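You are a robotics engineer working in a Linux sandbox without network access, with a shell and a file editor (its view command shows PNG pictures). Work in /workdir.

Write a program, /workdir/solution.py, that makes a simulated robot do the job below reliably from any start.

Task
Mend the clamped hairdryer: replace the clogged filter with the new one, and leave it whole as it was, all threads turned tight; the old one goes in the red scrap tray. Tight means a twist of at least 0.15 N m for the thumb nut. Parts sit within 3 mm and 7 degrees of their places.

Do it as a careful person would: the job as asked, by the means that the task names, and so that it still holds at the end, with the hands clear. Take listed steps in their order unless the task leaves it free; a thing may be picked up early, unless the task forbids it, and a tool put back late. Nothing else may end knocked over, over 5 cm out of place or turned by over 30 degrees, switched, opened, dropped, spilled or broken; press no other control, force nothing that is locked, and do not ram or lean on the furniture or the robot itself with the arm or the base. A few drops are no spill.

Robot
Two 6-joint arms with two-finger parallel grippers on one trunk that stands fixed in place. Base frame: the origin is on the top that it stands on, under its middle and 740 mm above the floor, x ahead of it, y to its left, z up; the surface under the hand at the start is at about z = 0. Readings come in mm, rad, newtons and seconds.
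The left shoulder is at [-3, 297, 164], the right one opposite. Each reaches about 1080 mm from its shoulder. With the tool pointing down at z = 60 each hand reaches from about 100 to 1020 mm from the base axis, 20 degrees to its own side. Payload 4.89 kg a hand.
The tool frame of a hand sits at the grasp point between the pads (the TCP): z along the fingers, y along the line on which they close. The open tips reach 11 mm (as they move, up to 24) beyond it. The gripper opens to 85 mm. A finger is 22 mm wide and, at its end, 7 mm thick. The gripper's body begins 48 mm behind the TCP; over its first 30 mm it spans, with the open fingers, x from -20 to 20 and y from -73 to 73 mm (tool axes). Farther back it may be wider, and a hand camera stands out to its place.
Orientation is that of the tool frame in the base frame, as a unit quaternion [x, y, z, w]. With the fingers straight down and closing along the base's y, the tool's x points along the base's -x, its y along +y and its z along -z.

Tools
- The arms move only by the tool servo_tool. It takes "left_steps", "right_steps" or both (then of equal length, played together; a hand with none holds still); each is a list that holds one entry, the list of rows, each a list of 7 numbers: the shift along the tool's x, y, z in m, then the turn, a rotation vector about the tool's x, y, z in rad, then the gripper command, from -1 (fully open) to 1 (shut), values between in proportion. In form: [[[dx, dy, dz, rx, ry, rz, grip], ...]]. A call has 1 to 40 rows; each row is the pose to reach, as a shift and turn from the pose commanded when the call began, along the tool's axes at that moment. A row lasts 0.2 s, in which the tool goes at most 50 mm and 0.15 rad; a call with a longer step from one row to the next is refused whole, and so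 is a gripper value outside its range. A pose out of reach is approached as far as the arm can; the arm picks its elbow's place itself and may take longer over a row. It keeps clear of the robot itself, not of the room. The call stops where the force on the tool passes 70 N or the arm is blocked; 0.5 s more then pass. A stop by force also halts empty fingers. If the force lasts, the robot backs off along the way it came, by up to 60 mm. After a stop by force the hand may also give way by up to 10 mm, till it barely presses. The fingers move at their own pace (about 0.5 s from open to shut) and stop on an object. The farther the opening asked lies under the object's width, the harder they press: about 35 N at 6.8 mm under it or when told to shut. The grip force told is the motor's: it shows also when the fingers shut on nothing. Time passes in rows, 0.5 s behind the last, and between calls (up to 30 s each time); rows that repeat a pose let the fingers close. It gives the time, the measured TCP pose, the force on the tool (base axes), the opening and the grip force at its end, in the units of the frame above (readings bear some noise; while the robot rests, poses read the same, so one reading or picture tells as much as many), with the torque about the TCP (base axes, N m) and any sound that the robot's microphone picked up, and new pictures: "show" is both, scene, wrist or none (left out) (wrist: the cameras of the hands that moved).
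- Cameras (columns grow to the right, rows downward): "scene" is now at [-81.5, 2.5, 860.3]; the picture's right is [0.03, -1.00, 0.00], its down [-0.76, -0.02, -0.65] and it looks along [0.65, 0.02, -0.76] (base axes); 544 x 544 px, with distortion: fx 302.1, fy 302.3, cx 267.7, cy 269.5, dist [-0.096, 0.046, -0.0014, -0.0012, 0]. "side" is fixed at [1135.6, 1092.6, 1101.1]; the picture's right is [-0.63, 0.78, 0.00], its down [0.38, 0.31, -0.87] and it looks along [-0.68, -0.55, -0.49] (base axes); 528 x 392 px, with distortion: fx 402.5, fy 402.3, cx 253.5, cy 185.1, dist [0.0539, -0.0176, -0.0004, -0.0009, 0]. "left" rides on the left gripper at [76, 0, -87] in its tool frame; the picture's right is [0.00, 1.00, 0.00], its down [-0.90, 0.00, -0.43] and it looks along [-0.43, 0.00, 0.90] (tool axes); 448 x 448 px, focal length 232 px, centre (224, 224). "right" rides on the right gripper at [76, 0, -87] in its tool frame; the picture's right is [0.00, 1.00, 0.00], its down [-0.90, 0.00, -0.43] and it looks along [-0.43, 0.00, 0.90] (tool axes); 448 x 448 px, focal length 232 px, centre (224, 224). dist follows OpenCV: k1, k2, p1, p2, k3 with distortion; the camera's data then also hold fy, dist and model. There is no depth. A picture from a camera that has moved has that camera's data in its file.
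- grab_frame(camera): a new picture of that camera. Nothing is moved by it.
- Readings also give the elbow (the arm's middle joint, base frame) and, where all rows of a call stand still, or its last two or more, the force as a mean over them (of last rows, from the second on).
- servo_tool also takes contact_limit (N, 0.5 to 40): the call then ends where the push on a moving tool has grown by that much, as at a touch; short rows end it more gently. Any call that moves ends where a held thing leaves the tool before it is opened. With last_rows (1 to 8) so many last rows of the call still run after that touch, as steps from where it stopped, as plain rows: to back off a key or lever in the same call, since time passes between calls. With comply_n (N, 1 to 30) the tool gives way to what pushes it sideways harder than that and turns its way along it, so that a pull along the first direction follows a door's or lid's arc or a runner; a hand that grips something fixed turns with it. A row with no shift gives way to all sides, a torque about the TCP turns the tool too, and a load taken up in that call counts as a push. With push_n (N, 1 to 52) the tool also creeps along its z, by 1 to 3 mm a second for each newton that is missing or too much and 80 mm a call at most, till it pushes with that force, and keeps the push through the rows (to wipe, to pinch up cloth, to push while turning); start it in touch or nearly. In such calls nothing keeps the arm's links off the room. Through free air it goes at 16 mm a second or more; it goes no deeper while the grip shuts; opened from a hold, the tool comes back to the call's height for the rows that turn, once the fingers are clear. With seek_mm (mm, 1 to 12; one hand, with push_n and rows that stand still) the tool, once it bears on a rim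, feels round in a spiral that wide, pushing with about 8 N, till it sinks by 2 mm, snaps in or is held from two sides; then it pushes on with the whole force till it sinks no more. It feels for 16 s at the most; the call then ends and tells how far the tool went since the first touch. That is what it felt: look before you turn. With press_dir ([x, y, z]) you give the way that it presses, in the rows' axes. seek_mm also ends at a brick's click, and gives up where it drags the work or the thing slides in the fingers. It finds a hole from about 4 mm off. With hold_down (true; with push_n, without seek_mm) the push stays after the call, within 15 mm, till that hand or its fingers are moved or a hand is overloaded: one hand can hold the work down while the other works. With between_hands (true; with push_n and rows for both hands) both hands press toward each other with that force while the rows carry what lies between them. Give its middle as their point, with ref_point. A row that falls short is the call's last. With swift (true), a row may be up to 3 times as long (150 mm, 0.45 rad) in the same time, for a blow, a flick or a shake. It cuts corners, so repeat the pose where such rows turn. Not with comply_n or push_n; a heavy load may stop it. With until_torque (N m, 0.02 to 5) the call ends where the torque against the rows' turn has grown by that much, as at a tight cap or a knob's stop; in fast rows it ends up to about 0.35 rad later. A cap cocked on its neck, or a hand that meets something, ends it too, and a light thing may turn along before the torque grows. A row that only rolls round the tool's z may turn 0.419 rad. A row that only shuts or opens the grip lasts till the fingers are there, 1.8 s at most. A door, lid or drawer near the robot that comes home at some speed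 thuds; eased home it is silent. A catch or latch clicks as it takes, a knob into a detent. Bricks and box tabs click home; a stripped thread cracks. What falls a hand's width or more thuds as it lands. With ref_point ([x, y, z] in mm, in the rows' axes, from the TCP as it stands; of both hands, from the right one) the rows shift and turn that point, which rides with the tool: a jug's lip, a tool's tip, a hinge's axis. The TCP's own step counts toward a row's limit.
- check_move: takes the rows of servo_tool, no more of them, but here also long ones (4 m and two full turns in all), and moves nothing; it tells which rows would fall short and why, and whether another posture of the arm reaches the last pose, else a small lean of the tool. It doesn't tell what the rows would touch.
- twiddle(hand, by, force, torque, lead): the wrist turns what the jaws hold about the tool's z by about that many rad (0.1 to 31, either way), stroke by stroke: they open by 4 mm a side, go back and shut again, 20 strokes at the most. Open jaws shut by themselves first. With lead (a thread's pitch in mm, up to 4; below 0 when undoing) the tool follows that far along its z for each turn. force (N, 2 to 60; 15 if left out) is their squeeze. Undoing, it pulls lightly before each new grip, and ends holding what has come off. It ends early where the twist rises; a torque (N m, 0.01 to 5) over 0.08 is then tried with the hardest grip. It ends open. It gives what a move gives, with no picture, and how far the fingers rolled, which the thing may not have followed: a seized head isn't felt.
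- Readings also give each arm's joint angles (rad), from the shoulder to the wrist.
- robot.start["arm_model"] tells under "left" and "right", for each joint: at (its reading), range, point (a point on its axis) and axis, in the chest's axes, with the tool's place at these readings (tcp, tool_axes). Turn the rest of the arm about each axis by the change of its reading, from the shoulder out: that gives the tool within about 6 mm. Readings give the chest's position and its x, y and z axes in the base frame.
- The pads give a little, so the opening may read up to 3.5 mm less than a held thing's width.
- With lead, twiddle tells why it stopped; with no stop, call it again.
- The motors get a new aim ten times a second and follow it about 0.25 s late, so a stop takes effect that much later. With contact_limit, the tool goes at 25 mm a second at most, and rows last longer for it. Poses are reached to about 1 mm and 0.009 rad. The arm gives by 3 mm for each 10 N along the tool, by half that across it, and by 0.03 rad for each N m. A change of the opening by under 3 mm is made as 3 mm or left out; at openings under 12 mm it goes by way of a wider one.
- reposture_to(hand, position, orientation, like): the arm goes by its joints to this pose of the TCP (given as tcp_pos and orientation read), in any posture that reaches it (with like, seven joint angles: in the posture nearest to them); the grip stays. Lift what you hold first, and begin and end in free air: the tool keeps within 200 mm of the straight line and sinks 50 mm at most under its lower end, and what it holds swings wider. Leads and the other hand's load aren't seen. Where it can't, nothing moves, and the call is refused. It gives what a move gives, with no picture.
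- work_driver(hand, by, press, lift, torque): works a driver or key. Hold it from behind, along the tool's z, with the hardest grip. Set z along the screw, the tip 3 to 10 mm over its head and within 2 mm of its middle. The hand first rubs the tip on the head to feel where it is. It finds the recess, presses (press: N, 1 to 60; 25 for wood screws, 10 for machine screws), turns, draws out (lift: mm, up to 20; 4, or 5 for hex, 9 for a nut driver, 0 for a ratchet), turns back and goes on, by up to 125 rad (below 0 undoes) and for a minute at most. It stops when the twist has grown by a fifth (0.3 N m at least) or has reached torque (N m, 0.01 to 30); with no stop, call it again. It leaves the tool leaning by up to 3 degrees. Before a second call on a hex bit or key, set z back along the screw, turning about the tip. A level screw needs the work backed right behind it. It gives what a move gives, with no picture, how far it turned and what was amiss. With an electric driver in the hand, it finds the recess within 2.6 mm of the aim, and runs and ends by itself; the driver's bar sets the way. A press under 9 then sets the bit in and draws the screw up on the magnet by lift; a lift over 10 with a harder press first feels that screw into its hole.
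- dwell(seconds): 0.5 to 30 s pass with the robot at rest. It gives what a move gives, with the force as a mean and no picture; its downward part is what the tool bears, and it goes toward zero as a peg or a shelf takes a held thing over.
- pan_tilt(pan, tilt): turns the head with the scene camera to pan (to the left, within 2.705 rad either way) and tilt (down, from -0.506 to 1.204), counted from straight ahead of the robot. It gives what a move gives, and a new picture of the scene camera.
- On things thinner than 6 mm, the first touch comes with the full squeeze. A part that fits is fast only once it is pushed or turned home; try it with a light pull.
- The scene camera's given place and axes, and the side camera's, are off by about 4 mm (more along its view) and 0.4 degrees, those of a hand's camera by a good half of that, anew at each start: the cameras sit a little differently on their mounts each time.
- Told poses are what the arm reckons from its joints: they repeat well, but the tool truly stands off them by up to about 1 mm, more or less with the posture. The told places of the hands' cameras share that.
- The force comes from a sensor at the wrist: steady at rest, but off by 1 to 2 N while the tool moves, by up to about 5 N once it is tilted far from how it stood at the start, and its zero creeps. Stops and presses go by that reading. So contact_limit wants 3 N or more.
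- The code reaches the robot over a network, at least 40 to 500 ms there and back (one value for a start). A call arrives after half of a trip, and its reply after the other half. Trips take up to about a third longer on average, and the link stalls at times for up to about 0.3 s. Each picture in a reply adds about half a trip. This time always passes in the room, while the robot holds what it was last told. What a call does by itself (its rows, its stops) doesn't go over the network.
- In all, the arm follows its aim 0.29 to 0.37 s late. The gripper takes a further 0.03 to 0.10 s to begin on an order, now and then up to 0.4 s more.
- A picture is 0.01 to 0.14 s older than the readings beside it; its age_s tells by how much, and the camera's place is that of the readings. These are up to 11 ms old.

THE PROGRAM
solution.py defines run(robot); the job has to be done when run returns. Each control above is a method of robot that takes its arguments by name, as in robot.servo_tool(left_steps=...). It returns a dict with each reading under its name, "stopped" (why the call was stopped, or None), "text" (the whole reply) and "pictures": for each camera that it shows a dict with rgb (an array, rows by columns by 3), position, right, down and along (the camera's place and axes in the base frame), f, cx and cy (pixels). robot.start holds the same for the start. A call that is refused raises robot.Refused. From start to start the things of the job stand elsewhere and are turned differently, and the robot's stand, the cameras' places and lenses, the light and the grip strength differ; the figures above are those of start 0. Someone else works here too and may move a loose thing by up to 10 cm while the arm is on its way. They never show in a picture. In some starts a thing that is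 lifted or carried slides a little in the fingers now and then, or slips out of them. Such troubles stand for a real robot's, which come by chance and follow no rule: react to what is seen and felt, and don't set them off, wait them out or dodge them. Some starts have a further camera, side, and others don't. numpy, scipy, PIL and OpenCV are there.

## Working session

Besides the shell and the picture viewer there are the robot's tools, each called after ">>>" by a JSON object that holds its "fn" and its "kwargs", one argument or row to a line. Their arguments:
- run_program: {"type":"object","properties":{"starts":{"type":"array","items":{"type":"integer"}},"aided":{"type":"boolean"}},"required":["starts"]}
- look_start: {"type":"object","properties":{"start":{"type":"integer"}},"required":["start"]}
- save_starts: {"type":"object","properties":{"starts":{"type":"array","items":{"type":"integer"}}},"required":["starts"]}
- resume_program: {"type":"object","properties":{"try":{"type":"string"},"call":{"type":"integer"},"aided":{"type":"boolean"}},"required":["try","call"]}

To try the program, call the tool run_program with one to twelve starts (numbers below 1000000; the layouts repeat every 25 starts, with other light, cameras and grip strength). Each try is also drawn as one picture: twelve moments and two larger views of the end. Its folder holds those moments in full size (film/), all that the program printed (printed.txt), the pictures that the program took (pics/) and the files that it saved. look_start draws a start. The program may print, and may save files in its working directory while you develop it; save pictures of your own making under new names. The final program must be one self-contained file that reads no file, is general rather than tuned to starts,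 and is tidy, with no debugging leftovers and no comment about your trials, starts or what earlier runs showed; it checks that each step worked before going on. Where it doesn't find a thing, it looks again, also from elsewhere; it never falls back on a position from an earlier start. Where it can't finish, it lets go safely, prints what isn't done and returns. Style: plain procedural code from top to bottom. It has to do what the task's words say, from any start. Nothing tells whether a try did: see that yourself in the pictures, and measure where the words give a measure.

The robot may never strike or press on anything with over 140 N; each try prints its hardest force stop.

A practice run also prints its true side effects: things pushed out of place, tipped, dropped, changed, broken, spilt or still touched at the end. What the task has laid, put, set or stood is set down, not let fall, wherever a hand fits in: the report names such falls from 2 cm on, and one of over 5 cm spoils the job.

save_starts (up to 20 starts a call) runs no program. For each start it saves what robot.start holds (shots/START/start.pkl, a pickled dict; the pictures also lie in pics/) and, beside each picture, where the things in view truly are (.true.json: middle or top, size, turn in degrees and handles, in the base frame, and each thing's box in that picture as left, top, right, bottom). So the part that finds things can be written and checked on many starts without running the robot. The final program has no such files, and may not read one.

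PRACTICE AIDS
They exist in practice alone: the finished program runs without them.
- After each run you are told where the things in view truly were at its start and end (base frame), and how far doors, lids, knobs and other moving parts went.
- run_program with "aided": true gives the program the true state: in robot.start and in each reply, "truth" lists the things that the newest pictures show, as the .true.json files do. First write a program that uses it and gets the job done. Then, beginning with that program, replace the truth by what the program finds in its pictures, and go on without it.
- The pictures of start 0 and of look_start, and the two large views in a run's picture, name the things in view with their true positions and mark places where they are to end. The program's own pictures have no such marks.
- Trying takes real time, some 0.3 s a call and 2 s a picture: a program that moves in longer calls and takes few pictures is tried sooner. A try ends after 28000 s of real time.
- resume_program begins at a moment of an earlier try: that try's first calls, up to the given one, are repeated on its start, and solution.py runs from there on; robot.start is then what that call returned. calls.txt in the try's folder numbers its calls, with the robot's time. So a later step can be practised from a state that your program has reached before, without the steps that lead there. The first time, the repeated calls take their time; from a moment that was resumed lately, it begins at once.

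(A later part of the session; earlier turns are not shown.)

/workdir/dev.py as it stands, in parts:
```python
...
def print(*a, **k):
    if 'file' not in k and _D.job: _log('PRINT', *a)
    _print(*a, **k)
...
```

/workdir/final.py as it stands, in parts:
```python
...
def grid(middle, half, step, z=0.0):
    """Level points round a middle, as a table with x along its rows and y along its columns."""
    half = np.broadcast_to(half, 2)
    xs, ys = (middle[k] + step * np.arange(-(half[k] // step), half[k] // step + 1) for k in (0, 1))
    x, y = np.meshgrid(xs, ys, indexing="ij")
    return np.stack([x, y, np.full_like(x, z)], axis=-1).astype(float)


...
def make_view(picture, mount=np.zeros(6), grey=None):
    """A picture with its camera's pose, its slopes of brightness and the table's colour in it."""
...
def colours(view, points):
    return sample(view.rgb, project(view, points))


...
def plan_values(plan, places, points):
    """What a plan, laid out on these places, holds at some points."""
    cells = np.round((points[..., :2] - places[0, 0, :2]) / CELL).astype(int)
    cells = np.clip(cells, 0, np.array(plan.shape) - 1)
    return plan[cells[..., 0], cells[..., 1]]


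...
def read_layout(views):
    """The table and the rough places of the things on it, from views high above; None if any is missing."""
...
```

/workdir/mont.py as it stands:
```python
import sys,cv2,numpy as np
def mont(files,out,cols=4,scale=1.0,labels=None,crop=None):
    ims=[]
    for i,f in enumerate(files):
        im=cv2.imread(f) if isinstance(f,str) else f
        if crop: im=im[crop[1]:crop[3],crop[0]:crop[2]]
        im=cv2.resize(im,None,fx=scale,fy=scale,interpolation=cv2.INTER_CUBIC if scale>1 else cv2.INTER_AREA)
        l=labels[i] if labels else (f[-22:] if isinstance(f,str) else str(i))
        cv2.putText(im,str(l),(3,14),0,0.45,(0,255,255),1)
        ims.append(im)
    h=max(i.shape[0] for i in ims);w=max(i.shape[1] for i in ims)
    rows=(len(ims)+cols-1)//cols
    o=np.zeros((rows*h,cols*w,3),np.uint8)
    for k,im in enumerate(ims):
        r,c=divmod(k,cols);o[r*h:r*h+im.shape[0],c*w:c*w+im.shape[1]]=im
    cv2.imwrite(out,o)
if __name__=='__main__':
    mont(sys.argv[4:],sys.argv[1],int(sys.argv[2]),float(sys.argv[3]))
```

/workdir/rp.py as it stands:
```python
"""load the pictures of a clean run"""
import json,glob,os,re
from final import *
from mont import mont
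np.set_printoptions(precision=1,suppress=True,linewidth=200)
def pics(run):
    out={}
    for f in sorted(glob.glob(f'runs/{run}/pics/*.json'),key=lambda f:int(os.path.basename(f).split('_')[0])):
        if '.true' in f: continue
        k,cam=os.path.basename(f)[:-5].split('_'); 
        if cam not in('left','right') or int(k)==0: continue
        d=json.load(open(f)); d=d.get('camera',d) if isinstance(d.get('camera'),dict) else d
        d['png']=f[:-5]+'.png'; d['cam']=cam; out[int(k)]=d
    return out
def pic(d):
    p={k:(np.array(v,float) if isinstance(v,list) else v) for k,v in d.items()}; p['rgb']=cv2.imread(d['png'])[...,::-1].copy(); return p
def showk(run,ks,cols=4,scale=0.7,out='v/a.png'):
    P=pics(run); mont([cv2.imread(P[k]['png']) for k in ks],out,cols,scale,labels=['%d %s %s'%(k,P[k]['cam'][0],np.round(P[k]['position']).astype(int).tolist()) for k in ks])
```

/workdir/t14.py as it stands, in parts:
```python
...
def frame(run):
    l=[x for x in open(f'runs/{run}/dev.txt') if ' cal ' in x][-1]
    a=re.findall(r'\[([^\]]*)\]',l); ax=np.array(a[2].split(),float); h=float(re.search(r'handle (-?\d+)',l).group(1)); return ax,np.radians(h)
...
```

>>> {"fn": "run_program", "kwargs": {
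  "starts": [1008,1011,69,70,71,72,73,74,93,118,87,91]
}}

```text
start 1008: the program ran to its end; ended at 1022 s after 380 calls; force stops 0; side effects: none; picture: runs/033_start1008/film.png
truly, at the start (base frame, mm): clamped hairdryer middle [528.0, -52.0, 95.0], turned 34.0 degrees; new filter middle [495.0, -234.0, 12.0], turned 158.0 degrees; lint screen middle [506.0, -81.0, 172.0], turned 34.0 degrees; intake cover middle [506.0, -81.0, 167.0], turned 34.0 degrees; thumb nut middle [506.0, -81.0, 189.0], turned 34.0 degrees; red scrap tray top [517.0, 282.0, 5.0], turned 97.0 degrees; spares tray middle [535.0, -277.0, 6.0], turned 85.0 degrees; red scrap tray middle [517.0, 282.0, 11.0], turned 97.0 degrees
truly, at the end (base frame, mm): clamped hairdryer middle [527.0, -53.0, 95.0], turned 34.0 degrees; lint screen middle [505.0, -81.0, 172.0], turned 34.0 degrees; intake cover middle [505.0, -82.0, 167.0], turned 33.0 degrees; thumb nut middle [505.0, -82.0, 189.0], turned 1.0 degrees; clogged filter middle [516.0, 284.0, 12.0], turned 34.0 degrees; red scrap tray top [517.0, 282.0, 5.0], turned 97.0 degrees; red scrap tray middle [517.0, 282.0, 11.0], turned 97.0 degrees; spares tray middle [535.0, -277.0, 6.0], turned 85.0 degrees
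truly, parts that move: pink aftercare box left back ear turns from 90 (shut) to 0 (open) degrees: 0 at the start, 0 to 0 on the way, 0 at the end; pink aftercare box left lid wing turns from 90 (shut) to 0 (open) degrees: 0 at the start, 0 to 0 on the way, 0 at the end; pink aftercare box left side turns from 90 (shut) to 0 (open) degrees: -0 at the start, -0 to -0 on the way, -0 at the end; pink aftercare box left front ear turns from 90 (shut) to 0 (open) degrees: -0 at the start, -0 to -0 on the way, -0 at the end; pink aftercare box front wall turns from 90 (shut) to 0 (open) degrees: -0 at the start, -0 to -0 on the way, -0 at the end; pink aftercare box inner wall turns from 90 (shut) to 0 (open) degrees: 0 at the start, 0 to 0 on the way, 0 at the end
The hairdryer is mended.

start 1011: the program ran to its end; ended at 1029 s after 380 calls; force stops 0; side effects: none; picture: runs/033_start1011/film.png
truly, at the start (base frame, mm): clamped hairdryer middle [454.0, -114.0, 95.0], turned 76.0 degrees; new filter middle [517.0, -332.0, 12.0], turned 162.0 degrees; lint screen middle [457.0, -151.0, 172.0], turned 76.0 degrees; intake cover middle [457.0, -151.0, 167.0], turned 76.0 degrees; thumb nut middle [457.0, -151.0, 189.0], turned 76.0 degrees; red scrap tray top [511.0, 178.0, 5.0], turned 89.0 degrees; red scrap tray middle [511.0, 178.0, 11.0], turned 89.0 degrees
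truly, at the end (base frame, mm): clamped hairdryer middle [454.0, -115.0, 95.0], turned 76.0 degrees; lint screen middle [457.0, -152.0, 172.0], turned 76.0 degrees; intake cover middle [457.0, -151.0, 167.0], turned 77.0 degrees; thumb nut middle [457.0, -151.0, 189.0], turned 86.0 degrees; clogged filter middle [509.0, 180.0, 12.0], turned 75.0 degrees; red scrap tray top [511.0, 178.0, 5.0], turned 89.0 degrees; spares tray middle [480.0, -371.0, 6.0], turned 87.0 degrees; red scrap tray middle [511.0, 178.0, 11.0], turned 89.0 degrees
The hairdryer is mended.

start 69: the program ran to its end; ended at 890 s after 384 calls; force stops 0; side effects: none; picture: runs/033_start69/film.png
truly, at the start (base frame, mm): clamped hairdryer middle [517.0, 103.0, 95.0], turned 39.0 degrees; new filter middle [514.0, -114.0, 12.0], turned 152.0 degrees; lint screen middle [498.0, 71.0, 172.0], turned 39.0 degrees; intake cover middle [498.0, 71.0, 167.0], turned 39.0 degrees; thumb nut middle [498.0, 71.0, 189.0], turned 39.0 degrees; red scrap tray top [527.0, 374.0, 5.0], turned 98.0 degrees; red scrap tray middle [527.0, 374.0, 11.0], turned 98.0 degrees; spares tray middle [563.0, -113.0, 6.0], turned 80.0 degrees
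truly, at the end (base frame, mm): clamped hairdryer middle [517.0, 102.0, 95.0], turned 39.0 degrees; new filter middle [497.0, 70.0, 160.0], turned 157.0 degrees; intake cover middle [497.0, 71.0, 167.0], turned 38.0 degrees; thumb nut middle [497.0, 71.0, 189.0], turned -137.0 degrees; clogged filter middle [529.0, 375.0, 12.0], turned 40.0 degrees; red scrap tray top [527.0, 374.0, 5.0], turned 98.0 degrees; red scrap tray middle [527.0, 374.0, 11.0], turned 98.0 degrees; spares tray middle [563.0, -113.0, 6.0], turned 80.0 degrees
The hairdryer is mended.

start 70: the program ran to its end; ended at 951 s after 385 calls; force stops 0; side effects: none; picture: runs/033_start70/film.png
truly, at the start (base frame, mm): clamped hairdryer middle [533.0, 51.0, 95.0], turned 102.0 degrees; new filter middle [545.0, -277.0, 12.0], turned 72.0 degrees; lint screen middle [552.0, 19.0, 172.0], turned 102.0 degrees; intake cover middle [552.0, 19.0, 167.0], turned 102.0 degrees; thumb nut middle [552.0, 19.0, 189.0], turned 102.0 degrees; red scrap tray top [524.0, 263.0, 5.0], turned 85.0 degrees; spares tray middle [531.0, -243.0, 6.0], turned 95.0 degrees; red scrap tray middle [524.0, 263.0, 11.0], turned 85.0 degrees
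truly, at the end (base frame, mm): clamped hairdryer middle [533.0, 51.0, 95.0], turned 102.0 degrees; intake cover middle [552.0, 19.0, 167.0], turned 101.0 degrees; thumb nut middle [552.0, 19.0, 189.0], turned -92.0 degrees; clogged filter middle [523.0, 265.0, 12.0], turned 105.0 degrees; red scrap tray top [524.0, 263.0, 5.0], turned 85.0 degrees; red scrap tray middle [524.0, 263.0, 11.0], turned 85.0 degrees; spares tray middle [531.0, -243.0, 6.0], turned 95.0 degrees
truly, parts that move: pink aftercare box front wall turns from 90 (shut) to 0 (open) degrees: -0 at the start, -0 to -0 on the way, -0 at the end; pink aftercare box inner wall turns from 90 (shut) to 0 (open) degrees: 0 at the start, 0 to 0 on the way, 0 at the end
The hairdryer is mended.

start 71: the program ran to its end; ended at 924 s after 394 calls; force stops 0; side effects: none; picture: runs/033_start71/film.png
truly, at the start (base frame, mm): clamped hairdryer middle [519.0, 1.0, 95.0], turned 134.0 degrees; new filter middle [532.0, -219.0, 12.0], turned 123.0 degrees; lint screen middle [552.0, -16.0, 172.0], turned 134.0 degrees; intake cover middle [552.0, -16.0, 167.0], turned 134.0 degrees; thumb nut middle [552.0, -16.0, 189.0], turned 134.0 degrees; red scrap tray top [500.0, 239.0, 5.0], turned 122.0 degrees; spares tray middle [495.0, -252.0, 6.0], turned 97.0 degrees; red scrap tray middle [500.0, 239.0, 11.0], turned 122.0 degrees; dryer leaflet middle [214.0, -24.0, 133.0], turned 94.0 degrees
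truly, at the end (base frame, mm): clamped hairdryer middle [520.0, 0.0, 95.0], turned 134.0 degrees; lint screen middle [553.0, -16.0, 172.0], turned 135.0 degrees; intake cover middle [553.0, -16.0, 167.0], turned 132.0 degrees; thumb nut middle [553.0, -17.0, 189.0], turned 118.0 degrees; clogged filter middle [497.0, 240.0, 12.0], turned 135.0 degrees; red scrap tray top [500.0, 239.0, 5.0], turned 122.0 degrees; red scrap tray middle [500.0, 239.0, 11.0], turned 122.0 degrees; spares tray middle [495.0, -252.0, 6.0], turned 97.0 degrees
The lint screen: it is no longer where it was seen.
The hairdryer is mended.

start 72: the program ran to its end; ended at 911 s after 405 calls; force stops 0; side effects: none; picture: runs/033_start72/film.png
truly, at the start (base frame, mm): clamped hairdryer middle [543.0, 14.0, 95.0], turned 53.0 degrees; new filter middle [562.0, -244.0, 12.0], turned -118.0 degrees; lint screen middle [532.0, -21.0, 172.0], turned 53.0 degrees; intake cover middle [532.0, -21.0, 167.0], turned 53.0 degrees; thumb nut middle [532.0, -21.0, 189.0], turned 53.0 degrees; red scrap tray top [512.0, 233.0, 5.0], turned 82.0 degrees; red scrap tray middle [512.0, 233.0, 11.0], turned 82.0 degrees; spares tray middle [524.0, -258.0, 6.0], turned 77.0 degrees
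truly, at the end (base frame, mm): clamped hairdryer middle [543.0, 14.0, 95.0], turned 53.0 degrees; new filter middle [531.0, -21.0, 160.0], turned -119.0 degrees; lint screen middle [531.0, -21.0, 172.0], turned 44.0 degrees; intake cover middle [531.0, -22.0, 167.0], turned 55.0 degrees; thumb nut middle [531.0, -21.0, 189.0], turned 101.0 degrees; clogged filter middle [512.0, 235.0, 12.0], turned 50.0 degrees; red scrap tray top [512.0, 233.0, 5.0], turned 82.0 degrees; spares tray middle [524.0, -258.0, 6.0], turned 77.0 degrees; red scrap tray middle [512.0, 233.0, 11.0], turned 82.0 degrees
The clogged filter: it slipped out of the fingers.
The thumb nut: it slipped out of the fingers.
The hairdryer is mended.

start 73: the program ran to its end; ended at 970 s after 379 calls; force stops 0; side effects: none; picture: runs/033_start73/film.png
truly, at the start (base frame, mm): clamped hairdryer middle [536.0, 31.0, 95.0], turned 115.0 degrees; new filter middle [541.0, -257.0, 12.0], turned -75.0 degrees; lint screen middle [562.0, 4.0, 172.0], turned 115.0 degrees; intake cover middle [562.0, 4.0, 167.0], turned 115.0 degrees; thumb nut middle [562.0, 4.0, 189.0], turned 115.0 degrees; red scrap tray top [511.0, 311.0, 5.0], turned 81.0 degrees; red scrap tray middle [511.0, 311.0, 11.0], turned 81.0 degrees; spares tray middle [494.0, -225.0, 6.0], turned 89.0 degrees; dryer leaflet middle [237.0, 93.0, 133.0], turned 100.0 degrees
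truly, at the end (base frame, mm): clamped hairdryer middle [537.0, 30.0, 95.0], turned 115.0 degrees; new filter middle [563.0, 4.0, 160.0], turned -75.0 degrees; lint screen middle [562.0, 3.0, 172.0], turned 115.0 degrees; intake cover middle [563.0, 3.0, 167.0], turned 115.0 degrees; thumb nut middle [562.0, 4.0, 189.0], turned 58.0 degrees; clogged filter middle [510.0, 312.0, 12.0], turned 114.0 degrees; red scrap tray top [511.0, 311.0, 5.0], turned 81.0 degrees; red scrap tray middle [511.0, 311.0, 11.0], turned 81.0 degrees; spares tray middle [494.0, -225.0, 6.0], turned 89.0 degrees
The hairdryer is mended.

start 74: the program ran to its end; ended at 18 s after 12 calls; force stops 0; side effects: none; picture: runs/033_start74/film.png
truly, at the start (base frame, mm): clamped hairdryer middle [463.0, 33.0, 95.0], turned 107.0 degrees; new filter middle [538.0, -272.0, 12.0], turned -152.0 degrees; lint screen middle [485.0, 3.0, 172.0], turned 107.0 degrees; intake cover middle [485.0, 3.0, 167.0], turned 107.0 degrees; thumb nut middle [485.0, 3.0, 189.0], turned 107.0 degrees; red scrap tray top [542.0, 260.0, 5.0], turned 81.0 degrees; spares tray middle [570.0, -297.0, 6.0], turned 71.0 degrees; red scrap tray middle [542.0, 260.0, 11.0], turned 81.0 degrees
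truly, at the end (base frame, mm): clamped hairdryer middle [463.0, 33.0, 95.0], turned 107.0 degrees; new filter middle [538.0, -272.0, 12.0], turned -152.0 degrees; lint screen middle [485.0, 3.0, 172.0], turned 107.0 degrees; intake cover middle [485.0, 3.0, 167.0], turned 107.0 degrees; thumb nut middle [485.0, 3.0, 189.0], turned 107.0 degrees; red scrap tray top [542.0, 260.0, 5.0], turned 81.0 degrees
Stopped: the dryer, its leaflet, the scrap tray and the new filter are not all in sight.
Not done: find the dryer and the trays; undo the thumb nut; take off the intake cover; take off the lint screen; put the clogged filter in the scrap tray; fit the new filter; refit the lint screen; refit the intake cover; screw the thumb nut tight; see that the clogged filter is still in the scrap tray.

start 93: the program ran to its end; ended at 862 s after 373 calls; force stops 0; side effects: none; picture: runs/033_start93/film.png
truly, at the start (base frame, mm): clamped hairdryer middle [508.0, 90.0, 95.0], turned 90.0 degrees; new filter middle [575.0, -227.0, 12.0], turned 49.0 degrees; lint screen middle [520.0, 55.0, 172.0], turned 90.0 degrees; intake cover middle [520.0, 55.0, 167.0], turned 90.0 degrees; thumb nut middle [520.0, 55.0, 189.0], turned 90.0 degrees; red scrap tray top [526.0, 347.0, 5.0], turned 86.0 degrees; red scrap tray middle [526.0, 347.0, 11.0], turned 86.0 degrees; dryer leaflet middle [286.0, 19.0, 133.0], turned 98.0 degrees
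truly, at the end (base frame, mm): clamped hairdryer middle [509.0, 89.0, 95.0], turned 90.0 degrees; new filter middle [521.0, 54.0, 160.0], turned 17.0 degrees; intake cover middle [520.0, 55.0, 167.0], turned 90.0 degrees; thumb nut middle [521.0, 54.0, 189.0], turned -85.0 degrees; clogged filter middle [525.0, 347.0, 12.0], turned 89.0 degrees; red scrap tray top [526.0, 347.0, 5.0], turned 86.0 degrees; red scrap tray middle [526.0, 347.0, 11.0], turned 86.0 degrees; spares tray middle [561.0, -187.0, 6.0], turned 70.0 degrees
The hairdryer is mended.

start 118: the program ran to its end; ended at 927 s after 384 calls; force stops 0; side effects: none; picture: runs/033_start118/film.png
truly, at the start (base frame, mm): clamped hairdryer middle [508.0, 89.0, 95.0], turned 90.0 degrees; new filter middle [574.0, -228.0, 12.0], turned 49.0 degrees; lint screen middle [520.0, 54.0, 172.0], turned 90.0 degrees; intake cover middle [520.0, 54.0, 167.0], turned 90.0 degrees; thumb nut middle [520.0, 54.0, 189.0], turned 90.0 degrees; red scrap tray top [527.0, 347.0, 5.0], turned 86.0 degrees; spares tray middle [561.0, -188.0, 6.0], turned 70.0 degrees; dryer leaflet middle [286.0, 19.0, 133.0], turned 98.0 degrees; red scrap tray middle [527.0, 347.0, 11.0], turned 86.0 degrees
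truly, at the end (base frame, mm): clamped hairdryer middle [509.0, 89.0, 95.0], turned 90.0 degrees; new filter middle [520.0, 54.0, 160.0], turned 17.0 degrees; intake cover middle [520.0, 54.0, 167.0], turned 75.0 degrees; thumb nut middle [520.0, 54.0, 189.0], turned -78.0 degrees; clogged filter middle [525.0, 349.0, 12.0], turned 90.0 degrees; red scrap tray top [527.0, 347.0, 5.0], turned 86.0 degrees; red scrap tray middle [527.0, 347.0, 11.0], turned 86.0 degrees; spares tray middle [561.0, -188.0, 6.0], turned 70.0 degrees
The hairdryer is mended.

start 87: the program ran to its end; ended at 867 s after 377 calls; force stops 0; side effects: none; picture: runs/033_start87/film.png
truly, at the start (base frame, mm): clamped hairdryer middle [600.0, 9.0, 95.0], turned 91.0 degrees; new filter middle [553.0, -233.0, 12.0], turned -18.0 degrees; lint screen middle [612.0, -26.0, 172.0], turned 91.0 degrees; intake cover middle [612.0, -26.0, 167.0], turned 91.0 degrees; thumb nut middle [612.0, -26.0, 189.0], turned 91.0 degrees; red scrap tray top [529.0, 347.0, 5.0], turned 79.0 degrees; red scrap tray middle [529.0, 347.0, 11.0], turned 79.0 degrees; dryer leaflet middle [270.0, 77.0, 133.0], turned 94.0 degrees
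truly, at the end (base frame, mm): clamped hairdryer middle [600.0, 7.0, 95.0], turned 90.0 degrees; lint screen middle [612.0, -28.0, 172.0], turned 91.0 degrees; intake cover middle [613.0, -28.0, 167.0], turned 91.0 degrees; thumb nut middle [612.0, -28.0, 189.0], turned 77.0 degrees; clogged filter middle [529.0, 346.0, 12.0], turned 90.0 degrees; red scrap tray top [529.0, 347.0, 5.0], turned 79.0 degrees; red scrap tray middle [529.0, 347.0, 11.0], turned 79.0 degrees; spares tray middle [581.0, -207.0, 6.0], turned 107.0 degrees
The hairdryer is mended.

start 91: the program ran to its end; ended at 954 s after 380 calls; force stops 0; side effects: none; picture: runs/033_start91/film.png
truly, at the start (base frame, mm): clamped hairdryer middle [652.0, 137.0, 95.0], turned 58.0 degrees; new filter middle [505.0, -173.0, 12.0], turned -104.0 degrees; intake cover middle [643.0, 101.0, 167.0], turned 58.0 degrees; thumb nut middle [643.0, 101.0, 189.0], turned 58.0 degrees; red scrap tray top [553.0, 369.0, 5.0], turned 110.0 degrees; red scrap tray middle [553.0, 369.0, 11.0], turned 110.0 degrees; spares tray middle [555.0, -174.0, 6.0], turned 97.0 degrees
truly, at the end (base frame, mm): clamped hairdryer middle [652.0, 136.0, 95.0], turned 58.0 degrees; new filter middle [643.0, 100.0, 160.0], turned -105.0 degrees; intake cover middle [643.0, 100.0, 167.0], turned 56.0 degrees; thumb nut middle [643.0, 100.0, 189.0], turned 37.0 degrees; clogged filter middle [552.0, 370.0, 12.0], turned 58.0 degrees; red scrap tray top [553.0, 369.0, 5.0], turned 110.0 degrees; red scrap tray middle [553.0, 369.0, 11.0], turned 110.0 degrees; spares tray middle [555.0, -174.0, 6.0], turned 97.0 degrees
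The hairdryer is mended.
```

```bash
cd /workdir && cat > t36.py <<'E'
from rp import *
import sys, final as Fi
run=sys.argv[1]; P=pics(run); ks=sorted(P)[:6]; ims=[cv2.imread(P[k]['png'])[:267] for k in ks[:2][::-1]]
ims=[np.hstack(ims)]; ims[0]=cv2.resize(ims[0],(533*2,318))
row=[]
for a in range(0,len(ks),2):
    loc={}
    def tr(frame,ev,arg):
        if frame.f_code.co_name!='read_layout': return None
        def inner(frame,ev,arg):
            if ev=='return': loc.update(frame.f_locals)
            return inner
        return inner
    vs=[make_view(pic(P[k])) for k in ks[a:a+2]]
    sys.settrace(tr); L=Fi.read_layout(vs); sys.settrace(None)
    print(a,L is not None,'table',loc['table'].sum()*9,'leaflet',loc.get('leaflet'),'red',loc['red'].max() if 'red' in loc else None,'dryer',len(loc.get('dryer',[]))*9,'spares',loc.get('spares'),'grey',loc['grey'])
    pl=loc['places']; rgb=np.where(pl[...,1:2]>0,colours(vs[0],pl),colours(vs[1],pl)).astype(np.uint8)[...,::-1].copy()
    for m,col in ((loc['table'],(0,255,0)),(loc['warmth']<-0.35,(255,0,0)),(loc['redness']>0.3,(255,0,255))):
        cv2.drawContours(rgb,cv2.findContours(m.astype(np.uint8),cv2.RETR_LIST,cv2.CHAIN_APPROX_NONE)[0],-1,col,1)
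    print('  warmth at spare',plan_values(loc['warmth'],pl,grid((538,-272),18,9)).round(2).ravel())
    row.append(rgb[::-1,::-1].copy())
cv2.imwrite('v/a.png',np.vstack([ims[0],np.hstack(row[:2])]))
E
python t36.py 033_start74
```

```text
0 False table 517050 leaflet namespace(middle=array([304., -12.,   0.]), yaw=np.float64(0.15000000000000058), score=np.float64(0.9722364544868469)) red 76.13489 dryer 8334 spares [] grey [219.4 224.3 239. ]
  warmth at spare [-0.2 -0.2 -0.1 -0.2 -0.  -0.3 -0.2 -0.2 -0.1 -0.2 -0.2 -0.2 -0.1 -0.2 -0.2 -0.2 -0.3 -0.2 -0.2 -0.1 -0.1 -0.2 -0.2 -0.1  0. ]
2 False table 578133 leaflet namespace(middle=array([304., -18.,   0.]), yaw=np.float64(0.15000000000000058), score=np.float64(0.9434701800346375)) red 75.0 dryer 8874 spares [] grey [244.9 249.8 254.1]
  warmth at spare [-0.2 -0.2 -0.1 -0.2 -0.  -0.3 -0.2 -0.2 -0.1 -0.1 -0.1 -0.2 -0.4 -0.2 -0.1 -0.1 -0.2 -0.2 -0.1 -0.1 -0.1 -0.1 -0.2 -0.1 -0. ]
4 False table 537111 leaflet namespace(middle=array([304., -18.,   0.]), yaw=np.float64(0.15000000000000058), score=np.float64(0.972028911113739)) red 76.1814 dryer 7605 spares [] grey [213.9 218.8 233.3]
  warmth at spare [-0.2 -0.2 -0.2 -0.3  0.  -0.3 -0.3 -0.2 -0.1 -0.2 -0.2 -0.2 -0.3 -0.2 -0.2 -0.2 -0.3 -0.2 -0.2 -0.  -0.2 -0.2 -0.2 -0.2  0.1]
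```

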